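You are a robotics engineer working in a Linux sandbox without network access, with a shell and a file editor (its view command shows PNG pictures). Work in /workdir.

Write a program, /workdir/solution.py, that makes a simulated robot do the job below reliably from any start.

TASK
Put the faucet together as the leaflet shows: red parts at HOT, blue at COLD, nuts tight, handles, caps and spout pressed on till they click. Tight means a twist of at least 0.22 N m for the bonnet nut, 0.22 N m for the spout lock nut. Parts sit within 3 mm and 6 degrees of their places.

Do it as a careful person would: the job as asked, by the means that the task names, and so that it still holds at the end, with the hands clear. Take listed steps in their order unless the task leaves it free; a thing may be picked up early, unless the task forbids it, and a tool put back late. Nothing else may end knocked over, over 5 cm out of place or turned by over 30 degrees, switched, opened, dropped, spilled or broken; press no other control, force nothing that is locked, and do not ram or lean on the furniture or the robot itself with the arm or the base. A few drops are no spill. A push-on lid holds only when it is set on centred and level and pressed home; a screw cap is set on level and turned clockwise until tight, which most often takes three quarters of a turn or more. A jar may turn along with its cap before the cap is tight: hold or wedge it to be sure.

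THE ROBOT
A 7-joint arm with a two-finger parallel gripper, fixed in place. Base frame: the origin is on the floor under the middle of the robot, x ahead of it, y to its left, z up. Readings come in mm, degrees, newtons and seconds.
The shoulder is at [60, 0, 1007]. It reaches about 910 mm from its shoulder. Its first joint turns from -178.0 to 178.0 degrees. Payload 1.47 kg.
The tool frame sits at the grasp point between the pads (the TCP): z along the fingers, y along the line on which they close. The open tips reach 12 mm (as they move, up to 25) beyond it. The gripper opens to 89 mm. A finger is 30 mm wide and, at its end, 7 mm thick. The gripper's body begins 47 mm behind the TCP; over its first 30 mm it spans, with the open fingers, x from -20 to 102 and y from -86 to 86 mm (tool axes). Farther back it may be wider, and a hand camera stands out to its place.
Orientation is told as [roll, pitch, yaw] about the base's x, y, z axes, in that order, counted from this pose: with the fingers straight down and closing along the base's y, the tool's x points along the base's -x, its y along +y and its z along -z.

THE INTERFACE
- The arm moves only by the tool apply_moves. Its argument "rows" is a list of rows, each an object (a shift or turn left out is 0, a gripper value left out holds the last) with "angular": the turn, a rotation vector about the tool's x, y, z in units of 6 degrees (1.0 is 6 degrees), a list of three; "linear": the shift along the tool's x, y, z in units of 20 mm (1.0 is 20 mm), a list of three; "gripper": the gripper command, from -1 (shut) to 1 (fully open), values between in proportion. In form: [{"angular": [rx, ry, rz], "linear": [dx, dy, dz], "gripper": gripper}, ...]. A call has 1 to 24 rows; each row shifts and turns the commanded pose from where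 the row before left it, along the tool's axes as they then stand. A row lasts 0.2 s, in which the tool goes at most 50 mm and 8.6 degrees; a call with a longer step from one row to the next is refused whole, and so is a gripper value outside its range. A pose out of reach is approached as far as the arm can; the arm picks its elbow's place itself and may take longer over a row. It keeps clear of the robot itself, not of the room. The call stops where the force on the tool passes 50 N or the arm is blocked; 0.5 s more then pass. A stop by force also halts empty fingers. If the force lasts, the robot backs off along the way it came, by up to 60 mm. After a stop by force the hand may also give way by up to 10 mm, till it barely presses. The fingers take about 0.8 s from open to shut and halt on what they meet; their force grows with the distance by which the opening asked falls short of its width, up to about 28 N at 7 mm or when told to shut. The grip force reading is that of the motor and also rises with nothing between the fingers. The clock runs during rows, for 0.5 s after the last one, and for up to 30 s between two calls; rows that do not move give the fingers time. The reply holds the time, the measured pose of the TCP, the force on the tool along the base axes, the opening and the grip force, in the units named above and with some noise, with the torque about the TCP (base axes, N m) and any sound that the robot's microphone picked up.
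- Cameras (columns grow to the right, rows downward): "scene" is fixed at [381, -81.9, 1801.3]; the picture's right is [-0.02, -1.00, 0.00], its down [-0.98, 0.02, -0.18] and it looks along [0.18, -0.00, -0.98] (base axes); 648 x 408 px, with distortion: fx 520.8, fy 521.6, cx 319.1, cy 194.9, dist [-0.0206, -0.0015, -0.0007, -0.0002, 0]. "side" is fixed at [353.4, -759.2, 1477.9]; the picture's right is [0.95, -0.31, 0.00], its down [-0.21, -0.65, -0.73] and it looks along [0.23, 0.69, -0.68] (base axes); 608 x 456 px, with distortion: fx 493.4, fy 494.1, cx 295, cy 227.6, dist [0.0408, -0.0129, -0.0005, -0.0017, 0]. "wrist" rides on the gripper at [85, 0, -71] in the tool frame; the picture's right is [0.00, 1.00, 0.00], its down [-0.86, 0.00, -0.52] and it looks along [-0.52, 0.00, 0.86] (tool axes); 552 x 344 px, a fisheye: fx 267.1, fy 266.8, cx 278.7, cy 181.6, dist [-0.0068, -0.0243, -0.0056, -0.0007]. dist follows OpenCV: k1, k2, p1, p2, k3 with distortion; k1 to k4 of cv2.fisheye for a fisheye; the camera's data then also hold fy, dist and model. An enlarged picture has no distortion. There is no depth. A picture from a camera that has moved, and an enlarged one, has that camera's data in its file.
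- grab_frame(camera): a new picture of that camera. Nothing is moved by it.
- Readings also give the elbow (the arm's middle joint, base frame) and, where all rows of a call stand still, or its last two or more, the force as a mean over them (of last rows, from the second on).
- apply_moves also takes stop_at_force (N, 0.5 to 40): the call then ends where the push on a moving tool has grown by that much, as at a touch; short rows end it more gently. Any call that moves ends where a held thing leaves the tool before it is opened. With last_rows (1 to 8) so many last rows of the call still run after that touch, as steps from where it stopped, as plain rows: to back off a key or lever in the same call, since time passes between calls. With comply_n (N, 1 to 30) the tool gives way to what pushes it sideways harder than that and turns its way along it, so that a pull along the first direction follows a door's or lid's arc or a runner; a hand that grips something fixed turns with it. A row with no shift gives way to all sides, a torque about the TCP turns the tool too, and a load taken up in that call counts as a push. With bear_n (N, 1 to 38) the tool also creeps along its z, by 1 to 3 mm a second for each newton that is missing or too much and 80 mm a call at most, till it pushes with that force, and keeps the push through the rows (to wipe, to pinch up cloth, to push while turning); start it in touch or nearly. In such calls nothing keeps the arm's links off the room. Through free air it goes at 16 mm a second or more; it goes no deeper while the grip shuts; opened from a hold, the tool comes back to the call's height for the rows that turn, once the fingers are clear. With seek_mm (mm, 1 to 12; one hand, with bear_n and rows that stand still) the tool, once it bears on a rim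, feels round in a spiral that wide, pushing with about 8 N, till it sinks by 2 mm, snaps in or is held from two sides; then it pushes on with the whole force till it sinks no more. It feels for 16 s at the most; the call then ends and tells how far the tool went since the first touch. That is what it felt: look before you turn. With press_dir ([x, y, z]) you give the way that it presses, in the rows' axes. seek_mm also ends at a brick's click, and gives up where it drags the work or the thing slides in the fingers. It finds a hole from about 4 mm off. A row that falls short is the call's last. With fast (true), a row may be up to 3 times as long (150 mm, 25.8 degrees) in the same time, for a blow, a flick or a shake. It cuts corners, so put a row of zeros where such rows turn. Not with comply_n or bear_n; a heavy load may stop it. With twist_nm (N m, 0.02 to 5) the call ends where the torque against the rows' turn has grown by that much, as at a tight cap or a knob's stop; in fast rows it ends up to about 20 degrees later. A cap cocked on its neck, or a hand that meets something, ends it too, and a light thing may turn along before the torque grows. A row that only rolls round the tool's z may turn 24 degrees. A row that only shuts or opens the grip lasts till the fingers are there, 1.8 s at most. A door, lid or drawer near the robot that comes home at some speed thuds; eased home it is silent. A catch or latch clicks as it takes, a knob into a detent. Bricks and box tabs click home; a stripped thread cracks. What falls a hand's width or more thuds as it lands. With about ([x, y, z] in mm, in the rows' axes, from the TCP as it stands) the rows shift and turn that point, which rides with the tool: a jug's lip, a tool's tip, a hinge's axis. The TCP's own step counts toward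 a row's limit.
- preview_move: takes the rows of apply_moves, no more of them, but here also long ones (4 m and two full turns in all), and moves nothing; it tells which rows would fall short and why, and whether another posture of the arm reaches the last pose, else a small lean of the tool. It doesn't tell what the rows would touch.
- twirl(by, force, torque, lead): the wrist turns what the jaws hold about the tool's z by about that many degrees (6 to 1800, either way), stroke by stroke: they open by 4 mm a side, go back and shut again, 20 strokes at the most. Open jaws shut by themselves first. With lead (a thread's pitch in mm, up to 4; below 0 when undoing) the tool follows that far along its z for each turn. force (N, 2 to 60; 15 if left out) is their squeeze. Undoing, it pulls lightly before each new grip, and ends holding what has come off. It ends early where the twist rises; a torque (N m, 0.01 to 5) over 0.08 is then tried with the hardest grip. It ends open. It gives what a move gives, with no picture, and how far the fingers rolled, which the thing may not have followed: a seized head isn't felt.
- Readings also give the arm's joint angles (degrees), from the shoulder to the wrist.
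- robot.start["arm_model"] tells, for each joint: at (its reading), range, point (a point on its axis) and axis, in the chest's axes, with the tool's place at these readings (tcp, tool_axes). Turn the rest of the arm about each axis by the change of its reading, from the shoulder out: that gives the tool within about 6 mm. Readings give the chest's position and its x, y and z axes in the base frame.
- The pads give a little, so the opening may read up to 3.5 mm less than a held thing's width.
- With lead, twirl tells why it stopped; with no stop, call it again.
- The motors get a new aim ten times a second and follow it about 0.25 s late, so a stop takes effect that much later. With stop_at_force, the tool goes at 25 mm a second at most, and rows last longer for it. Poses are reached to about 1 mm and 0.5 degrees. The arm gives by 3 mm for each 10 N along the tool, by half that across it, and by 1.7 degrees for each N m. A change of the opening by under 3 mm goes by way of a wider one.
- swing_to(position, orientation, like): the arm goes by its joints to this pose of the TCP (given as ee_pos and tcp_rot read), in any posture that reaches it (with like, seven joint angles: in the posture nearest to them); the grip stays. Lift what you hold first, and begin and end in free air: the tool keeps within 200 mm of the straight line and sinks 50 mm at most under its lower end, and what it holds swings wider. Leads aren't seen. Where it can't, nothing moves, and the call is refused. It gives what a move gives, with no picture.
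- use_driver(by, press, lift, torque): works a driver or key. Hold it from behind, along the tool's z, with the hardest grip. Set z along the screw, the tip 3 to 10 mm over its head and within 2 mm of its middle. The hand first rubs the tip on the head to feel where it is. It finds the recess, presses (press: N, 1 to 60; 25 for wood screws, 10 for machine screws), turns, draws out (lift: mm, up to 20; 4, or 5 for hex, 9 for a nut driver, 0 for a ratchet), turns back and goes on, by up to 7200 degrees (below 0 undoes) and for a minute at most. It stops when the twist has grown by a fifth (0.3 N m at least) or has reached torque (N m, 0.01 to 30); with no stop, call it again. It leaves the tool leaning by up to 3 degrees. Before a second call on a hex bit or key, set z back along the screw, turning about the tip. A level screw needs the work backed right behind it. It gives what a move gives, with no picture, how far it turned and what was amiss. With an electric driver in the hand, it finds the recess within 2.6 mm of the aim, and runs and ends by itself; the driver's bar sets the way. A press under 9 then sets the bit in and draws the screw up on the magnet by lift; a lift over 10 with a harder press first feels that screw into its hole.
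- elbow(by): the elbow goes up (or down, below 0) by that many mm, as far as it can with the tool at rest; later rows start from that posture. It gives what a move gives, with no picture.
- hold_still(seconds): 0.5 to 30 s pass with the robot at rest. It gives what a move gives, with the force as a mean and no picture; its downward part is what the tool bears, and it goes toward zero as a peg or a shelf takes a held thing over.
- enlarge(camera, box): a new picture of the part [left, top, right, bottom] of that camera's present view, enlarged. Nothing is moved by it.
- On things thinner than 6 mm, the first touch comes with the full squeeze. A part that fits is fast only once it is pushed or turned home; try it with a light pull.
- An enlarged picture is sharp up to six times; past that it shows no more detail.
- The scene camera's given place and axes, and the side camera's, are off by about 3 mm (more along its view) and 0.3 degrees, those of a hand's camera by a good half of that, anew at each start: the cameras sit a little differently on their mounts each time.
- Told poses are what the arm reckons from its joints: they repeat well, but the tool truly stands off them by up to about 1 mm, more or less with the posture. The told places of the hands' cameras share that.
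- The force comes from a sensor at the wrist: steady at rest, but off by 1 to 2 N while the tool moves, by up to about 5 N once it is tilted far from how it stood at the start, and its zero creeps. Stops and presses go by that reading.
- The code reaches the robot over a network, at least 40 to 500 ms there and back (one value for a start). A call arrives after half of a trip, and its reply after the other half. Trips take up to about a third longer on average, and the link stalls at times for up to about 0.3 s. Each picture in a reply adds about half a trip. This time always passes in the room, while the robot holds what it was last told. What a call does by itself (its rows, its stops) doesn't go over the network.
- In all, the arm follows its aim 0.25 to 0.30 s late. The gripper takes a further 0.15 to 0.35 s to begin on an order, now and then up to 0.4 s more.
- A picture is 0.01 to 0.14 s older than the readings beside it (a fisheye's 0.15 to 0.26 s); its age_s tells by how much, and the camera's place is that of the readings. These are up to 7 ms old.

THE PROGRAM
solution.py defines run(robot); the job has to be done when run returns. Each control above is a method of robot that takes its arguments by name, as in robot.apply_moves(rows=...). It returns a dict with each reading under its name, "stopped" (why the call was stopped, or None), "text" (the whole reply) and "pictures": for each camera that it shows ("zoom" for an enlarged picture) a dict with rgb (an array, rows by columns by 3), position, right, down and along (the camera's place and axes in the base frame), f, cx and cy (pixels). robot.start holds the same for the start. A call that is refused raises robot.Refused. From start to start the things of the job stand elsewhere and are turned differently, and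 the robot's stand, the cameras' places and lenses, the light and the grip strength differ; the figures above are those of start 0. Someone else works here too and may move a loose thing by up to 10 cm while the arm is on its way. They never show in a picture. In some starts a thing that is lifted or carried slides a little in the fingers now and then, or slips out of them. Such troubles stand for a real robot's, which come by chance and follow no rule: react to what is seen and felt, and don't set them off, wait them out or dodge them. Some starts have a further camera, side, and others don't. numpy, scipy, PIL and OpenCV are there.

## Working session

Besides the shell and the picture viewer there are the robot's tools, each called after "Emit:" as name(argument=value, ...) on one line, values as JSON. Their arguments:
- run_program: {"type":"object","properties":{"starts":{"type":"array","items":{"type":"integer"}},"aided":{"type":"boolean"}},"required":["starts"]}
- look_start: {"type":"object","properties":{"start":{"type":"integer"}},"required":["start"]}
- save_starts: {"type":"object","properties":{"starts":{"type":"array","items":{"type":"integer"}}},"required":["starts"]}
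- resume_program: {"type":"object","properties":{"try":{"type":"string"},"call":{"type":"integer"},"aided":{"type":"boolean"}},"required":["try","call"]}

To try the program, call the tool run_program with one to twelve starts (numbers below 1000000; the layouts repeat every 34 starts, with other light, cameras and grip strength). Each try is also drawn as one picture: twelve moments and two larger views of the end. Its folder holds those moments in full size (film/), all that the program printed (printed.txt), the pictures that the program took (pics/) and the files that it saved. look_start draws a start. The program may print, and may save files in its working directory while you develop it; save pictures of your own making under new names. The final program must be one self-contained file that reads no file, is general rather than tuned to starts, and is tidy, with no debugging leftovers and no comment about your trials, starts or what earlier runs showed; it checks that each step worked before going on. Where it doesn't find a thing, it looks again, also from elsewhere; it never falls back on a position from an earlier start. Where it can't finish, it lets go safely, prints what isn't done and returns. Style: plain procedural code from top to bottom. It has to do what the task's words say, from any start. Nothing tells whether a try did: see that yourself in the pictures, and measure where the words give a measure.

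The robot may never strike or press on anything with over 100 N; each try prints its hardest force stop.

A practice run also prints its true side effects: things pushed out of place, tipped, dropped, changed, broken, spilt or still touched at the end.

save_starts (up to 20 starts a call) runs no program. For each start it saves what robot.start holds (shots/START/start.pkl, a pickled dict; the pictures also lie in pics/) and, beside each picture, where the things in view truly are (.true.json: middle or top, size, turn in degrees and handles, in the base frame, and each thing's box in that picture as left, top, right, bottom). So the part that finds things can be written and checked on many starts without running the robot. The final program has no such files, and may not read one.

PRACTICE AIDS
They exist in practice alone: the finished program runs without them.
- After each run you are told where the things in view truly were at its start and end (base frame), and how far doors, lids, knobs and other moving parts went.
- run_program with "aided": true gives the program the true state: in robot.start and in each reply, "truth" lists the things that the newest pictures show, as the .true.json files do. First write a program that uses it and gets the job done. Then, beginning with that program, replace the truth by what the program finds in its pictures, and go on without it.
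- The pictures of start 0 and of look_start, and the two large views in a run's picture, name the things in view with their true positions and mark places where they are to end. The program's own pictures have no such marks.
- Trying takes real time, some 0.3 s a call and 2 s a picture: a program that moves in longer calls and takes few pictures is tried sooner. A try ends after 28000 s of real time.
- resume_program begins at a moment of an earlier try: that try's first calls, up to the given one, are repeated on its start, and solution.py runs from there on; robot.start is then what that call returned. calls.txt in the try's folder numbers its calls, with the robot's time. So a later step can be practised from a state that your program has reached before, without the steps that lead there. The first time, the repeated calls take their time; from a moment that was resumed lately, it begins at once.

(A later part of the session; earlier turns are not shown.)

```bash
cd /workdir; cat src/f_handle.py
```

```text
# ---------------------------------------------------------------- taking and setting down

def held_part():
    """The held part where it is now."""
    return moved(S.held, S.tcp, S.axes)


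def picture_of(*parts, margin=12):
    return zoom(np.vstack([around(ball[:3], margin + ball[3]) for part in parts for ball in balls_of(part)]))


def search_near(part, view, outline, span):
    """The part shifted on its level to where its outline matches a picture best."""
    shifts = level_grid(*[np.arange(-span, span + 0.1, 1.0)] * 2, 0).reshape(-1, 3)
    scores = match(view, edge_field(view, part.foot, 0.8), outline, shifts) - np.linalg.norm(shifts, axis=1) / 200
    shift = shifts[scores.argmax()]
    return moved(part, shift, np.eye(3)), placed(outline, shift, np.eye(3))


def look_closely(part):
    """Measures anew where a loose part is."""
    screens, top = solids([part], over=part.ground + 5), top_of(part)
    if in_sight(S.tcp + S.axes @ S.lens.eye, circle(top, 6, count=8)[:, :3], screens).mean() < 0.7:
        look_at(top, 200, screens=screens)
    view = picture_of(part, margin=16)
    on_peg = part.kind == "spout" and at_home(part)
    outline = np.vstack(stand_outlines(part, view.eye)) if on_peg else outline_of(part, view.eye)
    outline = outline[in_sight(view.eye, outline[:, :3], screens) & past_fingers(view.eye, outline[:, :3])]
    part.sure = False
    if len(outline) < 15:
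        raise Trouble(f"the {part.kind} is hidden")
    seen, outline = search_near(part, view, outline, 5)
    seen, share = refine(seen, [(view, outline)], reaches=(1.5, 0.8), pivot=middle_of(seen))
    if share < (0.4 if part.fallen else 0.55):
        raise Trouble(f"the {part.kind} is not where it was")
    part.foot, part.axes, part.sure = seen.foot, seen.axes, True


def check_hold():
    if abs(S.opening - S.width) > 4:
        raise Trouble(f"the {S.held.kind} is not in the fingers")


def take(part, grasp):
    """Closes the fingers on a loose part."""
    travel(shifted(grasp.pose, grasp.lane), grasp.opening)
    look_closely(part)
    pose = grasp_pose(part, grasp)
    hover = shifted(pose, grasp.lane)
    if np.linalg.norm(hover[:3] - S.tcp) > 12:
        travel(hover, grasp.opening)
    S.way_out, part.sure = [hover], False
    if not (follow([hover, shifted(pose, 4 * unit(grasp.lane))], 5, 0, stop_at_force=5)
            and follow([pose], 3, 0, stop_at_force=5)) and np.linalg.norm(pose[:3] - S.tcp) > 2:
        raise Trouble(f"something is in the way of the {part.kind}")
    if np.linalg.norm(pose[:3] - S.tcp) > 0.6:
        nudge(0.8 * (pose[:3] - S.tcp))
    pose, S.no_load = S.pose, S.force
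    set_grip(0)
    S.held, S.next_lean = in_hand(part, pose), grasp.next_lean
    S.width = max(S.opening, 6) if grasp.askew else grasp.width
    S.held.foot[1] = np.median(S.off_centre)
    S.loose = [other for other in S.loose if other is not part]
    check_hold()


def ease(height, force):
    """Moves the held part's foot up or down to a height in short steps that give way to a sideways push."""
    for _ in range(22):
        push, left = S.force - S.no_load, height - held_part().foot[2]
        binds = np.hypot(*push[:2]) > 2
        if abs(left) < 1.5 or (abs(push[2]) > force and not binds) or S.clicked:
            break
        nudge(np.r_[np.clip(0.22 * push[:2], -1.5, 1.5), 0 if binds and abs(push[2]) > 5 else np.clip(left, -3, 3)])
        check_hold()


def lift(lane):
    """Lifts the part just taken as far along its lane as its neighbours ask for."""
    balls, things = np.vstack([hand_balls(S.width), balls_of(S.held)]), solids()
    poses = [shifted(S.pose, share * lane) for share in np.linspace(0.2, 1, 9)]
    S.clicked = False
    if S.held.kind == "spout" and not S.held.fallen:
        ease(held_part().foot[2] + 20, 14)
    pose = next((pose for pose in poses if pose[2] > clear_height(pose, balls, things, 8)), poses[-1])
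    if not follow([pose], 5, 0, stop_at_force=12):
        check_hold()
        raise Trouble(f"the {S.held.kind} could not be lifted")
    S.way_out = []


def let_go(rise):
    """Opens the fingers and takes them up and away; gives the part that they held."""
    part = held_part()
    away = -S.axes[:, 2] if part.fallen and part.kind not in LOOKS else UP
    set_grip(max(S.width, S.opening, 2 * KINDS[part.kind].radius * part.fallen) + 8)
    part.ground = underside(part)
    S.loose.append(part)
    S.held, S.way_out = None, []
    follow([shifted(S.pose, rise * away)], 12)
    return part


def measure_hold(view):
    """Measures how the held part sits in the fingers, in which it may have slid or tilted."""
    part, pads = held_part(), S.tcp + (tip_reach(S.width) - (KINDS[S.held.kind].rise or 16)) * S.axes[:, 2]
    by_bend, field = part.kind == "spout" and not part.fallen, edge_field(view, pads, 0.6)

    def showing(guess):
        outline = socket_outline(guess, view.eye) if by_bend else outline_of(guess, view.eye)
        return outline[past_fingers(view.eye, outline[:, :3]) & in_picture(view, project(view, outline[:, :3]))]

    def scores(guess, shifts):
        outline = showing(guess)
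        return match(view, field, outline, shifts) * min(len(outline) / 30, 1) if len(outline) else np.zeros(len(shifts))

    def fitted(guess):
        seen, share = refine(guess, [(view, showing(guess))], (1.5, 1.5, 0.6, 0.5, 2, 0), (2.2, 1), S.axes, pads)
        return seen, share, (share + scores(seen, np.zeros((1, 3)))[0]) / 2 - abs(seen.foot[2] - part.foot[2]) / 200

    seen, share, score = fitted(part)
    if share < 0.8 or part.kind not in LOOKS:
        shifts = np.array([S.axes @ [x, 0, 0] - slide * UP for x in (-2, 0, 2) for slide in range(-10, 11 if by_bend else 21, 2)])
        notch, guesses = min(110 / np.linalg.norm(part.foot - pads), 4), []
        for tilt, roll in product(np.arange(-32, 32.1, notch), range(-4, 5) if part.kind == "rod" else [0]):
            guess = nudged(part, 0, S.axes @ [roll, tilt, 0], pads)
            found = scores(guess, shifts) - (np.linalg.norm(shifts, axis=1) + abs(tilt) + abs(roll)) / 200
            guesses.append((found.max(), moved(guess, shifts[found.argmax()], np.eye(3))))
        guesses.sort(key=lambda guess: -guess[0])
        other = max((fitted(guess) for _, guess in guesses[:4]), key=lambda found: found[2])
        if other[2] > score + 0.06:
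            seen, share, score = other
    if share > 0.45:
        S.held = moved(seen, -S.axes.T @ S.tcp, S.axes.T)
        S.off_centre.append(S.held.foot[1])
    if part.kind in LOOKS and (share <= 0.45 or seen.axes[2, 2] < 0.978):
        raise Trouble(f"the {part.kind} has shifted in the fingers")


def measure_mate(step, view):
    """Where the thing is that the held part goes on."""
    if step.mate:
        mate = make_part(step.mate, [*step.place, DECK])
        outline = outline_of(mate, view.eye)
        screens = np.float32(solids_of(held_part()))
        outline = outline[in_sight(view.eye, outline[:, :3], screens) & past_fingers(view.eye, outline[:, :3])]
        if len(outline) > 15:
            seen, share = refine(mate, [(view, outline)], (2, 2, 0, 0, 0, 0), (2.5, 1.5, 0.8))
            if share > 0.5 and np.linalg.norm(seen.foot - mate.foot) < 7 * share - 2:
                return seen.foot[:2]
    return np.array(step.place)


def settle(pose):
    """Comes down the last bit to a pose in small steps, which take out the miss that is left."""
    follow([np.r_[pose[:2], S.pose[2], pose[3:]], shifted(pose, 3 * UP)], 5, 0, stop_at_force=5)
    for height in (1.5, 0.7, 0):
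        miss = pose[:2] - S.tcp[:2]
        if np.hypot(*miss) < 0.3:
            break
        follow([np.r_[S.tcp[:2] + 0.8 * miss, pose[2] + height, pose[3:]]], rest=0)


def lower(height, force, pace, beyond):
    """Lowers the held part's foot to beyond a height, or until it meets that force; gives how high over it it ends."""
    follow([shifted(S.pose, (height - beyond - held_part().foot[2]) * UP)], pace, 0, stop_at_force=force)
    check_hold()
    return held_part().foot[2] - height


def feel_for_seat():
    note(S.robot.apply_moves(rows=[{}] * 4, bear_n=9, seek_mm=4, press_dir=(-S.axes[2]).tolist()))
    follow([shifted(S.pose, 3 * UP)])


def press_home(step):
    """Lowers the held part onto its seat, and presses it till it clicks if it should; True if it is home."""
    S.clicked, beyond = False, 14 if step.clicks else 7
    gap = lower(step.seat, 4, 3, beyond)
    if gap > max(8, step.entry - step.seat - 8):
        return False
    for effort in (lambda: lower(step.seat, 11, 1, beyond), lambda: ease(step.seat - beyond + 1, 12), feel_for_seat,
                   lambda: lower(step.seat, 16, 1, beyond)):
        if gap > 1 - beyond and not (S.clicked if step.clicks else gap < 2):
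            effort()
            gap = lower(step.seat, 3, 1, beyond)
    return S.clicked if step.clicks else -5 < gap < 2.5


def lookout(step, over):
    """A pose beside the one over a step's seat, from which the camera sees both the held part and its mate."""
    balls = np.vstack([hand_balls(S.width), balls_of(S.held)])
    aside = {"rod": [0, 16, 0], "spout": [0, 0, 0]}.get(step.kind, [-KINDS[step.kind].radius - 6, 0, 0])
    pose = shifted(over, about("z", over[3]) @ aside)
    return pose if reachable(pose) and room(pose, balls, solids()) > 6 else over


def put_on(step):
    """Carries the held part to its seat and puts it on; where it does not go in, tries a little to each side."""
    seat, rise = seat_of(step)
    heading = seat_heading(S.held, S.width, seat, rise, S.pose[3] - outward(S.pose))
    if heading is None:
        raise Trouble(f"no room to put the {step.kind} on")
    for aside in np.array([(0, 0), (0, 0), (-1, 0), (1, 0), (0, 1), (0, -1), (-2, 0), (2, 0)]):
        travel(lookout(step, holding_pose(S.held, seat + rise * UP, heading)))
        check_hold()
        S.way_out = []
        part, spec = held_part(), KINDS[step.kind]
        ends = part.foot + np.outer([0, spec.drums[-1][2]], part.axes[:, 2])
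        view = zoom(np.vstack([around(end, spec.radius + (12 if step.kind in LOOKS else 36)) for end in ends]
                              + [around(np.r_[step.place, step.top], 18)]))
        measure_hold(view)
        aside = aside * [2.5, 1.3] - [1, 0] if step.kind == "spout" else aside * 1.3
        place = measure_mate(step, view) + about("z", heading)[:2, :2] @ aside
        S.way_out = [holding_pose(S.held, np.r_[place, step.seat + rise], heading)]
        follow([np.r_[S.pose[:2], S.way_out[0][2:]], *S.way_out], 12, 0)
        settle(holding_pose(S.held, np.r_[place, step.entry + 1.5], heading))
        if press_home(step):
            return
        follow(S.way_out, 5, stop_at_force=12)
    raise Trouble(f"the {step.kind} did not go on")


def tighten(step, nut):
    """Screws a nut that rests on its thread down until it is tight."""
    nut = make_part(step.kind, [*nut.foot[:2], step.tight + 3])
    way = SimpleNamespace(turn=outward(nut.foot), lean=0, side=0, width=KINDS[step.kind].width, low=KINDS[step.kind].low)
    while not reachable(grasp_pose(nut, way), 5):
        way.lean += 0.5
    pose = grasp_pose(nut, way)
    travel(shifted(pose, about("z", pose[3]) @ [-8, 0, 36]), way.width + 14)
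    follow([shifted(pose, 20 * UP), pose], 5, 0, stop_at_force=8)
    stopped = None
    for _ in range(6):
        if stopped is None and np.linalg.norm(pose[:3] - S.tcp) < 7:
            nudge((pose[2] - S.tcp[2]) * UP)
            stopped = note(S.robot.twirl(by=900, force=30, torque=0.33, lead=1.5))["stopped"]
    tight = "rose to the torque" in str(stopped) and S.opening > way.width + 10
    set_grip(way.width + 18)
    nudge(about("z", pose[3]) @ [-8, 0, 36], stop_at_force=12)
    if not tight:
        raise Trouble(f"the {step.kind} did not get tight")


def seen_on_mate(step, heights):
    """The step's part, if it is seen from where the hand is to sit on its mate at one of these heights."""
    options = [make_part(step.kind, np.r_[step.place, height], colour=step.colour) for height in heights]
    view, screens = picture_of(options[0], options[-1]), solids(S.loose, over=min(heights) + 33)
    field = edge_field(view, options[0].foot, 0.8)
    part = max(options, key=lambda option: fit_score(option, view, field))
    outline = outline_of(part, view.eye)
    outline = outline[past_fingers(view.eye, outline[:, :3]) & in_sight(view.eye, outline[:, :3], screens)]
    if len(outline) < 15:
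        return None
    spread = (0.6, 0.6, 3, 0, 0, 5 if KINDS[step.kind].period else 0)
    if step.kind == "rod":
        (part, outline), spread = search_near(part, view, outline, 4), (3, 3, 3, 2, 2, 0)
    part, share = refine(part, [(view, outline)], spread, pivot=top_of(part))
    shaded = 0.6
    if step.kind in LOOKS:
        shade, radius, height = LOOKS[step.kind][0]
        probes = circle(part.foot + height * UP, radius, count=16)[:, :3]
        shaded = sample(shade_masks(view)[shade.replace("own", str(step.colour))], project(view, probes)).mean()
    return part if share + 0.4 * shaded > 0.8 else None


def look_on_mate(step):
    """The step's part if it sits on its mate at any height, looked for from several sides."""
    S.loose.append(make_part(step.kind, np.r_[step.place, step.end + 8]))
    try:
        for turn in (60, -60, 0):
            look_at(np.r_[step.place, step.end + KINDS[step.kind].drums[-1][2] * 0.8], 220, turn, 30)
            part = seen_on_mate(step, np.arange(step.end, step.entry + (-8 if step.kind == "rod" else 3), 2.0))
            if part:
                return part
    finally:
        S.loose.pop()
    return None


def is_on_mate(step, part):
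    return part.kind == step.kind and part.foot[2] > step.end - 6 and np.hypot(*(part.foot[:2] - step.place)) < 6


def is_home(step, part):
    return part is not None and abs(part.foot[2] - step.end) < 3


def free_spots(part):
    """Places on the table with much room about them, the handier ones first."""
    spots = level_grid(np.arange(-205, -95, 10.0), np.arange(-270, 271, 10.0), TABLE).reshape(-1, 3)
    free = sideways(*spots[:, :2].T, solids()).min(axis=1) - (KINDS[part.kind].size if part.fallen else KINDS[part.kind].radius)
    order = np.argsort(np.linalg.norm(spots - part.foot, axis=1) / 40 - np.minimum(free, 35) + abs(spots[:, 0] + 150) / 12)
    return spots[order[free[order] > -15]]


def set_down(away_from=None):
    """Sets the held part down on a free spot of the table: upright, or if it has fallen over in the lean chosen for it."""
    lean = np.clip(upright_lean(S.held), -40, 62) if S.next_lean is None else S.next_lean
    balls, things = np.vstack([hand_balls(max(S.width, 2 * KINDS[S.held.kind].radius) + 8), balls_of(S.held)]), solids()
    liked = (S.pose[3] - outward(S.pose)) * (-1 if S.held.fallen and abs(lean - S.pose[4]) < 3 else 1)
    sides = (90, -90, 70, -70, 110, -110) if S.held.fallen else range(-120, 121, 30)
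    spots = [spot for spot in free_spots(held_part()) if away_from is None or np.linalg.norm(spot - middle_of(away_from)) > 115]
    for place, side in product(spots[:90], sorted(sides, key=lambda side: abs(side - liked))):
        part = moved(S.held, 0, hand_axes(outward(place) + side, lean))
        pose = make_pose(place - [*middle_of(part)[:2], min(underside(part), -hand_depth(lean, S.width) * S.held.fallen)], outward(place) + side, lean)
        if lane_is_free(pose, 60 * UP, balls, things, 6) and can_travel(shifted(pose, 22 * UP), S.opening, pose):
            travel(shifted(pose, 22 * UP))
            check_hold()
            for force in (3, 5, 7):
                if S.tcp[2] > pose[2] + 2.5:
                    follow([shifted(pose, -(0.5 if S.held.fallen else 4) * UP)], 3, 0, stop_at_force=force)
            part = let_go(66)
            part.ground, part.sure = TABLE, False
            return part
    raise Trouble("no free spot on the table")


def look_anew(part):
    """Finds out how a part has come to rest that was just set down."""
    seen = identify(part, [(part.kind, part.colour)])
    if seen is None:
        raise Trouble(f"the {part.kind} is not where it was set down")
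    S.loose = [other for other in S.loose if other is not part] + [seen]
    return seen


def make_room(part):
    """Moves the nearest loose part that can be taken away from beside a part; False if there is none."""
    for other in sorted(S.loose, key=lambda other: np.linalg.norm(middle_of(other) - middle_of(part))):
        if other is not part and other.kind in LOOKS and np.linalg.norm(middle_of(other) - middle_of(part)) < 110:
            grasp = choose_grasp(other)
            if grasp:
                take(other, grasp)
                lift(grasp.lane)
                look_anew(set_down(away_from=part))
                return True
    return False


def fetch(step, chosen):
    """Takes a part for a step, or the chosen one; by way of a free spot if it has fallen over or cannot be held well."""
    for _ in range(8):
        right_posture()
        options = [part for part in S.loose if (part.kind, part.colour) == (step.kind, step.colour)]
        options = [chosen] if chosen else sorted(options, key=lambda part: np.linalg.norm(part.foot[:2] - step.place))
        if not options:
            raise Trouble(f"the {step.kind} was not found")
        for aim, part in product((step, None), options):
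            grasp = choose_grasp(part, aim)
            if grasp:
                take(part, grasp)
                lift(grasp.lane)
                if aim:
                    return
                chosen = look_anew(set_down())
                break
        else:
            if not make_room(options[0]):
                break
    raise Trouble(f"there is no room to take the {step.kind}")


def install(step):
    """Does a step of the leaflet, going on from wherever its part is."""
    part = next((part for part in S.loose if is_on_mate(step, part)), None)
    if not S.held and not (part and (step.tight or (is_home(step, part) and (S.secured or not step.clicks)))):
        fetch(step, part)
    if S.held:
        put_on(step)
        S.secured = True
        part = let_go(45)
    if step.tight:
        tighten(step, part)
    if not (is_home(step, step.kind != "spout" and seen_on_mate(step, [step.end]) or look_on_mate(step))):
        raise Trouble(f"the {step.kind} is not seen in its place")
    S.loose = [other for other in S.loose if other is not part]
    S.fitted.append(make_part(step.kind, np.r_[step.place, step.end], colour=step.colour))


def back_off():
    """Gets the hand into free air after a step went wrong, and empty unless it holds the rod or the spout."""
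    note(S.robot.hold_still(seconds=1.0))
    if S.held and abs(S.opening - S.width) < 4:
        if S.way_out:
            follow(S.way_out, 5, stop_at_force=12)
        S.way_out = []
        if S.held.kind not in LOOKS and S.next_lean is None:
            return
        set_down()
    else:
        set_grip(max(S.opening, 20) + 6)
        follow(S.way_out or [np.r_[S.pose[:2], max(S.pose[2], TABLE + 100), S.pose[3:]]], 8, stop_at_force=15)
    S.held, S.way_out = None, []
    right_posture()


def take_stock(step):
    """Finds the step's part on its mate if it has stayed there, or else all the loose parts anew."""
    if S.held:
        return
    S.loose = [part for part in S.loose if not is_on_mate(step, part)]
    part = look_on_mate(step) if (step.kind, step.colour) in missing() else None
    if part:
        S.loose.append(part)
    else:
        survey()
```

```bash
cd /workdir; cat dev/build.py dev/hooks.py dev/t_ident.py dev/lib.py; cat /tmp/ed.py; cat dev/sumrun.py dev/show.py; ls runs | tail -30; df -h /workdir | tail -1
```

```text
import glob,sys
s=''.join(open(f).read().rstrip('\n')+'\n\n\n' for f in sorted(glob.glob('/workdir/src/*.py'))).rstrip('\n')+'\n'
for h in sys.argv[1:]: s+='\n\n'+open(f'/workdir/dev/{h}.py').read()
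open('/workdir/solution.py','w').write(s); compile(s,'s','exec'); print(len(s.split('\n')),'lines')
import time as _time, pickle as _pickle, traceback as _tb
np.set_printoptions(suppress=True, linewidth=220, precision=1)
_L = SimpleNamespace(f=None, t0=_time.time(), n=0, fits=[], depth=0, calls=0)
def _log(*a):
    if _L.f is None: _L.f = open('log.txt', 'w')
    print(f"{S.reply['clock']:6.0f}" if hasattr(S,'reply') else '', ' '*_L.depth, *a, file=_L.f, flush=True)
def _wrap(name, before=None, after=None):
    if name not in globals(): return
    f = globals()[name]
    def g(*a, **k):
        memo = before(*a, **k) if before else None
        try: r = f(*a, **k)
        except Exception as e:
            if not getattr(e, 'logged', 0): _log('!!', name, type(e).__name__, e, '| pose', S.pose, 'open', S.opening); e.logged = 1
            raise
        if after: after(r, memo, *a, **k)
        return r
    globals()[name] = g
def _extra(r):
    keys = ['clock','ee_pos','tcp_rot','ft_force','mean force','ft_torque','opening','finger_force','joint angles','chest','elbow','joints allow','stops so far']
    return [l[:150] for l in r['text'].split('\n') if not any(l.startswith(k) for k in keys)]
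def _note(r, m, reply):
    _L.calls += 1
    if reply is getattr(_L, 'last', None): return
    _L.last = reply
    e = [x for x in _extra(reply) if 'changed by as much as was asked' not in x]
    if e: _log('   ~', e, 'F', S.frame.T @ reply['ft_force'], 'open', S.opening, 'pose', S.pose)
_wrap('note', after=_note)
def _refine(r, m, part, pairs, *a, **k):
    import inspect
    who = inspect.stack()[2].function
    if who in ('spot', 'spot_fallen', 'identify', 'still_there'): return
    seen, share = r
    ax = k.get('axes', a[2] if len(a) > 2 else np.eye(3))
    rot = Rotation.from_matrix(seen.axes @ part.axes.T).as_rotvec(degrees=True) @ ax
    view, outline = pairs[0]
    _L.n += 1
    _log('   fit', _L.n, who, part.kind, 'at', seen.foot, 'd', (seen.foot - part.foot) @ ax, 'rot', rot, 'share %.2f' % share, 'n', len(outline))
    _save(view, placed(placed(outline, -part.foot @ part.axes, part.axes.T), seen.foot, seen.axes))
    _L.fits.append(dict(n=_L.n, who=who, part=part, seen=seen, share=share, view=_pack(view), tcp=S.tcp, axes=S.axes, opening=S.opening))
def _pack(v): return SimpleNamespace(**{**vars(v), 'rgb': cv2.imencode('.png', np.clip(v.rgb + .5, 0, 255).astype(np.uint8))[1]})
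def _save(view, own):
    im = np.clip(view.rgb, 0, 255).astype(np.uint8).copy()
    for u in project(view, own[:, :3]):
        if np.abs(u).max() < 4000: cv2.circle(im, (int(round(u[0]*8)), int(round(u[1]*8))), 10, (0, 255, 0), -1, cv2.LINE_AA, 3)
    cv2.imwrite(f'fit{_L.n:03d}.jpg', im[..., ::-1])
def _tilt(p): return round(float(np.degrees(np.arccos(np.clip(p.axes[2, 2], -1, 1)))))
def _desc(p): return p and f"{p.colour or ''} {p.kind} mid {middle_of(p)} tilt {_tilt(p)} facing {facing(p):.0f} under {underside(p):.1f} score {p.score:.2f}"
_L.zooms = []
_wrap('zoom', after=lambda r, m, *a: _L.zooms.append(r) or _L.zooms.__delitem__(slice(0, -3)))
def _ident(r, t, find, wanted):
    _L.n += 1
    _log(' identify', _L.n, _desc(find), '->', _desc(r), '%.0fs' % (_time.time() - t))
    _save(_L.zooms[1], full_outline(r or find, _L.zooms[1].eye))
    _L.fits.append(dict(n=_L.n, who='identify', part=find, seen=r, wanted=wanted, view=_pack(_L.zooms[1]), views=[_pack(v) for v in _L.zooms], screens=solids([find], over=find.ground + 5)))
_wrap('identify', before=lambda *a: _time.time(), after=_ident)
_wrap('take_in', before=lambda finds, t, p: t or _log(' finds', [(f.kind, middle_of(f).round().astype(int).tolist(), _tilt(f), round(float(f.score), 2)) for f in sorted(finds, key=lambda f: -f.score) if (f.kind, f.colour) in missing()][:9], 'missing', missing(), 'real', round(_time.time() - _L.t0)))
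_wrap("set_down", after=lambda r, m, **k: _log(' set down', _desc(r), 'pose', S.pose, 'j', S.reply['joint angles']))
_wrap('refine', after=_refine)
_wrap('install', before=lambda step, *a: _log('== STEP', step.title, 'real', round(_time.time() - _L.t0), 'calls', _L.calls))
_wrap('survey', after=lambda r, m, *a, **k: _log('survey', [(p.kind, p.foot.round().astype(int).tolist(), round(float(getattr(p, 'score', 0)), 2)) for p in S.loose], 'missing', missing()))
_wrap('take', before=lambda p, g: _log(' pick', p.kind, p.foot, 'pose', g.pose, 'side', g.side, 'slack', round(g.opening - g.width), *([_desc(p), 'depth', g.depth, 'hold', (g.width, g.height, g.offset), 'next', g.next_lean] if p.fallen else [])),
      after=lambda r, m, p, g: _log(' picked open', S.opening, 'grip', S.reply['finger_force'], 'held', S.held.foot, 'j', S.reply['joint angles']))
_wrap('ease', after=lambda r, m, h, f: _log('  ease left %.1f' % (h - held_part().foot[2]), 'push', S.force - S.no_load))
_wrap('settle', after=lambda r, m, pose: _log('  settle miss', S.pose - pose, 'pose', pose))
_wrap('lower', after=lambda r, m, h, f, *a: _log('  lower', f, 'gap %.1f' % r, 'F', S.frame.T @ S.reply['ft_force'], 'xy', held_part().foot[:2], 'click' if S.clicked else ''))
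_wrap('measure_deck', after=lambda r, m: _log('deck', S.origin, round(bearing(S.frame[:, 0]), 1), 'shoulder', S.shoulder, 'mount', S.mount.round(2).tolist()))
_wrap('swing', before=lambda p: _log('swing from', S.reply['joint angles']), after=lambda r, m, p: _log('swung', r, S.reply['joint angles']))
_run = run
def run(robot):
    try: _run(robot)
    except Exception as e:
        _log('CRASH', _tb.format_exc()[-900:]); print('CRASH', repr(e))
    _log('END real', round(_time.time() - _L.t0), 'calls', _L.calls, 'fitted', len(S.fitted))
    _pickle.dump(dict(fits=_L.fits, origin=S.origin, frame=S.frame), open('fits.pkl', 'wb'))
exec(open('/workdir/dev/lib.py').read())
import time
S.loose,S.fitted,S.stands=[],[],[]
def desc(p): return p and f"{p.colour or ''} {p.kind} mid {middle_of(p)} tilt {np.degrees(np.arccos(np.clip(p.axes[2,2],-1,1))):.0f} facing {facing(p):.0f} under {underside(p):.1f} score {p.score:.2f}"
ims=[]
for arg in sys.argv[1:]:
    run,ns=arg.split(':'); F=load_fits(run)
    for n in ([int(x) for x in ns.split(',')] if ns else [n for n in F if F[n]['who']=='identify' and F[n]['seen']]):
        f=F[n]; vs=[unpack(v) for v in f['views']]; it=iter(vs)
        look_at=lambda *a,**k:None; zoom=lambda *a:next(it); around=lambda *a:None; solids=lambda *a,**k:f['screens']
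        t=time.time(); p=identify(f['part'],f['wanted'])
        print(run,n,'was',desc(f['seen']),'| now',desc(p),'%.0fs'%(time.time()-t),flush=True)
        ims.append(draw(vs[1],[full_outline(p,vs[1].eye)] if p else [],scale=330/vs[1].rgb.shape[1],label=f'{run} {n}'))
sheet(ims,4)
import sys,glob,pickle
sys.path.insert(0,'/workdir/dev')
exec(''.join(open(f).read()+'\n' for f in sorted(glob.glob('/workdir/src/*.py'))))
np.set_printoptions(suppress=True, linewidth=200, precision=2)
def unpack(v): return SimpleNamespace(**{**vars(v),'rgb':cv2.imdecode(v.rgb,1).astype(np.float32)})
def load_fits(run):
    d=pickle.load(open(sorted(glob.glob(f'/workdir/runs/{run}'))[0]+'/fits.pkl','rb'))
    for f in d['fits']: f['view']=unpack(f['view'])
    return {f['n']:f for f in d['fits']}
def draw(view,outlines,crop=None,scale=1,label=''):
    im=np.clip(view.rgb,0,255).astype(np.uint8); o=np.zeros(2)
    if crop is not None:
        crop=[int(max(c,0)) for c in crop]; im=im[crop[1]:crop[3],crop[0]:crop[2]]; o=np.array(crop[:2])
    im=cv2.resize(im,None,fx=scale,fy=scale,interpolation=cv2.INTER_CUBIC if scale>1 else cv2.INTER_AREA)
    for ol,c in zip(outlines,[(0,255,0),(255,0,255),(0,255,255),(255,255,0)]*20):
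        for u in (project(view,ol[:,:3])-o+.5)*scale-.5:
            if np.abs(u).max()<4000: cv2.circle(im,(int(round(u[0]*8)),int(round(u[1]*8))),9,c,-1,cv2.LINE_AA,3)
    cv2.putText(im,label,(2,12),0,0.42,(0,255,0),1,cv2.LINE_AA)
    return im
def sheet(ims,cols,path='/workdir/pics/m.png'):
    h=max(i.shape[0] for i in ims); w=max(i.shape[1] for i in ims); R=(len(ims)+cols-1)//cols
    out=np.zeros((R*h,cols*w,3),np.uint8)
    for k,i in enumerate(ims): out[k//cols*h:k//cols*h+i.shape[0],k%cols*w:k%cols*w+i.shape[1]]=i
    cv2.imwrite(path,out[...,::-1])
import json,re,os
def run_views(run,first=3,count=5):
    d=sorted(glob.glob(f'/workdir/runs/{run}'))[0]; f=pickle.load(open(d+'/fits.pkl','rb'))
    S.origin,S.frame,S.mount,S.balance,S.axes=f['origin'],f['frame'],np.zeros(6),np.ones(3),np.eye(3)
    S.loose,S.fitted,S.stands,S.rack_holes=[],[],[],np.zeros((0,3))
    def load(p):
        j=json.load(open(p[:-4]+'.json')); j['rgb']=cv2.imread(p)[...,::-1]; j['position']=np.array(j['position']); return view_of(j,True)
    ps=sorted(glob.glob(d+'/pics/*zoom.png')); v=load(ps[0])
    white=np.median(sample(v.rgb,project(v,deck_top())),axis=0); S.balance=white.mean()/white
    return [load(p) for p in ps[first:first+count]]
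def sub(path, old, new):
    path='/workdir/src/'+path
    s=open(path).read(); assert s.count(old)==1, (path, s.count(old), old[:70]); open(path,'w').write(s.replace(old,new))
def between(path, a, b, new):
    path='/workdir/src/'+path
    s=open(path).read(); i=s.index(a); j=s.index(b,i) if b else len(s); open(path,'w').write(s[:i]+new+s[j:])
import sys,glob,re
for d in sorted(glob.glob(f'/workdir/runs/{sys.argv[1]}_*'),key=lambda d:int(d.split('start')[1])):
    try: L=open(d+'/log.txt').read().split('\n')
    except Exception: print(d,'no log'); continue
    P=open(d+'/printed.txt').read().strip().split('\n')
    print(d.split('/')[-1],'|',re.sub(r' +',' ',[l for l in L if 'END' in l][-1]) if any('END' in l for l in L) else 'no end','| thuds',sum('thud' in l for l in L),'|',' / '.join(p[:90] for p in P)[:520])
import sys,glob,re
d=sorted(glob.glob(f'/workdir/runs/{sys.argv[1]}'))[0]; a=float(sys.argv[2]) if len(sys.argv)>2 else 0; b=float(sys.argv[3]) if len(sys.argv)>3 else 1e9
pat=sys.argv[4] if len(sys.argv)>4 else '.'
for l in open(d+'/log.txt'):
    try: t=float(l.split()[0])
    except Exception: pass
    if a<=t<=b and re.search(pat,l): print(re.sub(r' +',' ',l.rstrip()).replace('[ ','[')[:230].replace('; the commanded pose is now the measured one',''))
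033_start35
033_start37
033_start40
033_start46
034_start1
034_start2
034_start3
034_start4
034_start6
034_start7
035_start10
035_start11
035_start13
035_start14
035_start15
035_start16
035_start8
035_start9
036_start13
037_start13
038_start37
038_start46
038_start68
038_start69
038_start70
038_start71
038_start72
038_start73
038_start74
038_start75
/dev/vda        252G  6.6G   75G   9% /
```

```bash
cd /workdir; cat dev/mkresume.py dev/t_fallen.py; ls dev; cp -r src /tmp/src_bak_038
```

```text
"""python3 dev/mkresume.py RUN body.py -> dev/resumed.py"""
import sys,pickle,re,numpy as np
d=pickle.load(open(f'/workdir/runs/{sys.argv[1]}/fits.pkl','rb'))
log=open(f'/workdir/runs/{sys.argv[1]}/log.txt').read()
mount=re.search(r'mount (\[.*\])',log).group(1)
s=f'''
def _restore(robot):
    begin(robot)
    S.origin, S.frame, S.mount = np.array({d['origin'].tolist()}), np.array({d['frame'].tolist()}), np.array({mount})
    note(S.reply)
def _stands(rod=(60,250), spout=(55,-250)):
    x, y = rod
    S.stands = [block(x - 130, x + 19, y - 22.5, y + 22.5, 763), block(x - 17, x + 18, y - 17, y + 17, 791), column(spout, 24, 748), column(spout, 9, 771)]
    S.rack_holes = np.array([[x-50, y, 744], [x-105, y, 744.]])
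def _fitted(n):
    S.fitted = [make_part(s.kind, np.r_[s.place, s.tight or s.seat], colour=s.colour) for s in STEPS[:n]]
def _F(): return S.frame.T @ S.reply['ft_force'], (S.frame.T @ S.reply['ft_torque']).round(2).tolist()
'''+open(sys.argv[2]).read()
open('/workdir/dev/resumed.py','w').write(s)
exec(open('/workdir/dev/lib.py').read())
import time
MID=[(60, 250), (-150, 215), (-150, 0), (-150, -215), (50, -250)]
def case(run,which,nfit,name,colour=None):
    V=run_views(run,3,400); S.backdrop=V[:5]
    ks=[k for k in range(5,len(V)-4) if all(np.linalg.norm(V[k+j].eye-V[j].eye)<12 for j in range(5))]
    k=ks[which]
    S.stands=[block(60 - 130, 60 + 19, 250 - 22.5, 250 + 22.5, 763), block(60 - 17, 60 + 18, 250 - 17, 250 + 17, 791), column((55,-250), 24, 748), column((55,-250), 9, 771)]
    S.fitted=[make_part(s.kind, np.r_[s.place, s.end], colour=s.colour) for s in STEPS[:nfit]]
    S.loose=[]; t=time.time()
    finds=[f for j in range(5) for f in spot_fallen(V[k+j],free_places(np.r_[MID[j],760],190),name,colour)]
    print(run,which,name,[(middle_of(f)[:2].round().astype(int).tolist(),int(f.ground),round(float(f.score),2)) for f in sorted(finds,key=lambda f:-f.score)[:7]],'%.1fs'%(time.time()-t))
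case('034_start3',1,8,'bell'); print(' true -228 22')
case('034_start1',1,10,'collar'); print(' true -110 -53; lock nut -184 68')
case('034_start1',2,12,'handle'); print(' none; cap -158 -148')
case('034_start2',0,5,'bonnet nut'); print(' true -116 80')
case('034_start7',0,0,'ring'); print(' none')
case('034_start6',4,10,'collar'); print(' true -111 -8')
case('034_start2',3,13,'cap','red'); print(' true -63 64')
__pycache__
base.py
build.py
cal13.npy
collect.py
data.py
drops.py
exp_core.py
firsts.py
fits.py
geo.py
held.pkl
hooks.py
jpgs.py
lib.py
m1.py
m2.py
m3.py
meas.py
mkresume.py
mock.py
mont.py
resumed.py
show.py
sumrun.py
t_col.py
t_crowd.py
t_deck.py
t_det.py
t_det0.py
t_dims.py
t_fallen.py
t_fix.py
t_held.py
t_ident.py
t_plan.py
t_right.py
t_rod.py
tiplib.py
tipper.py
```

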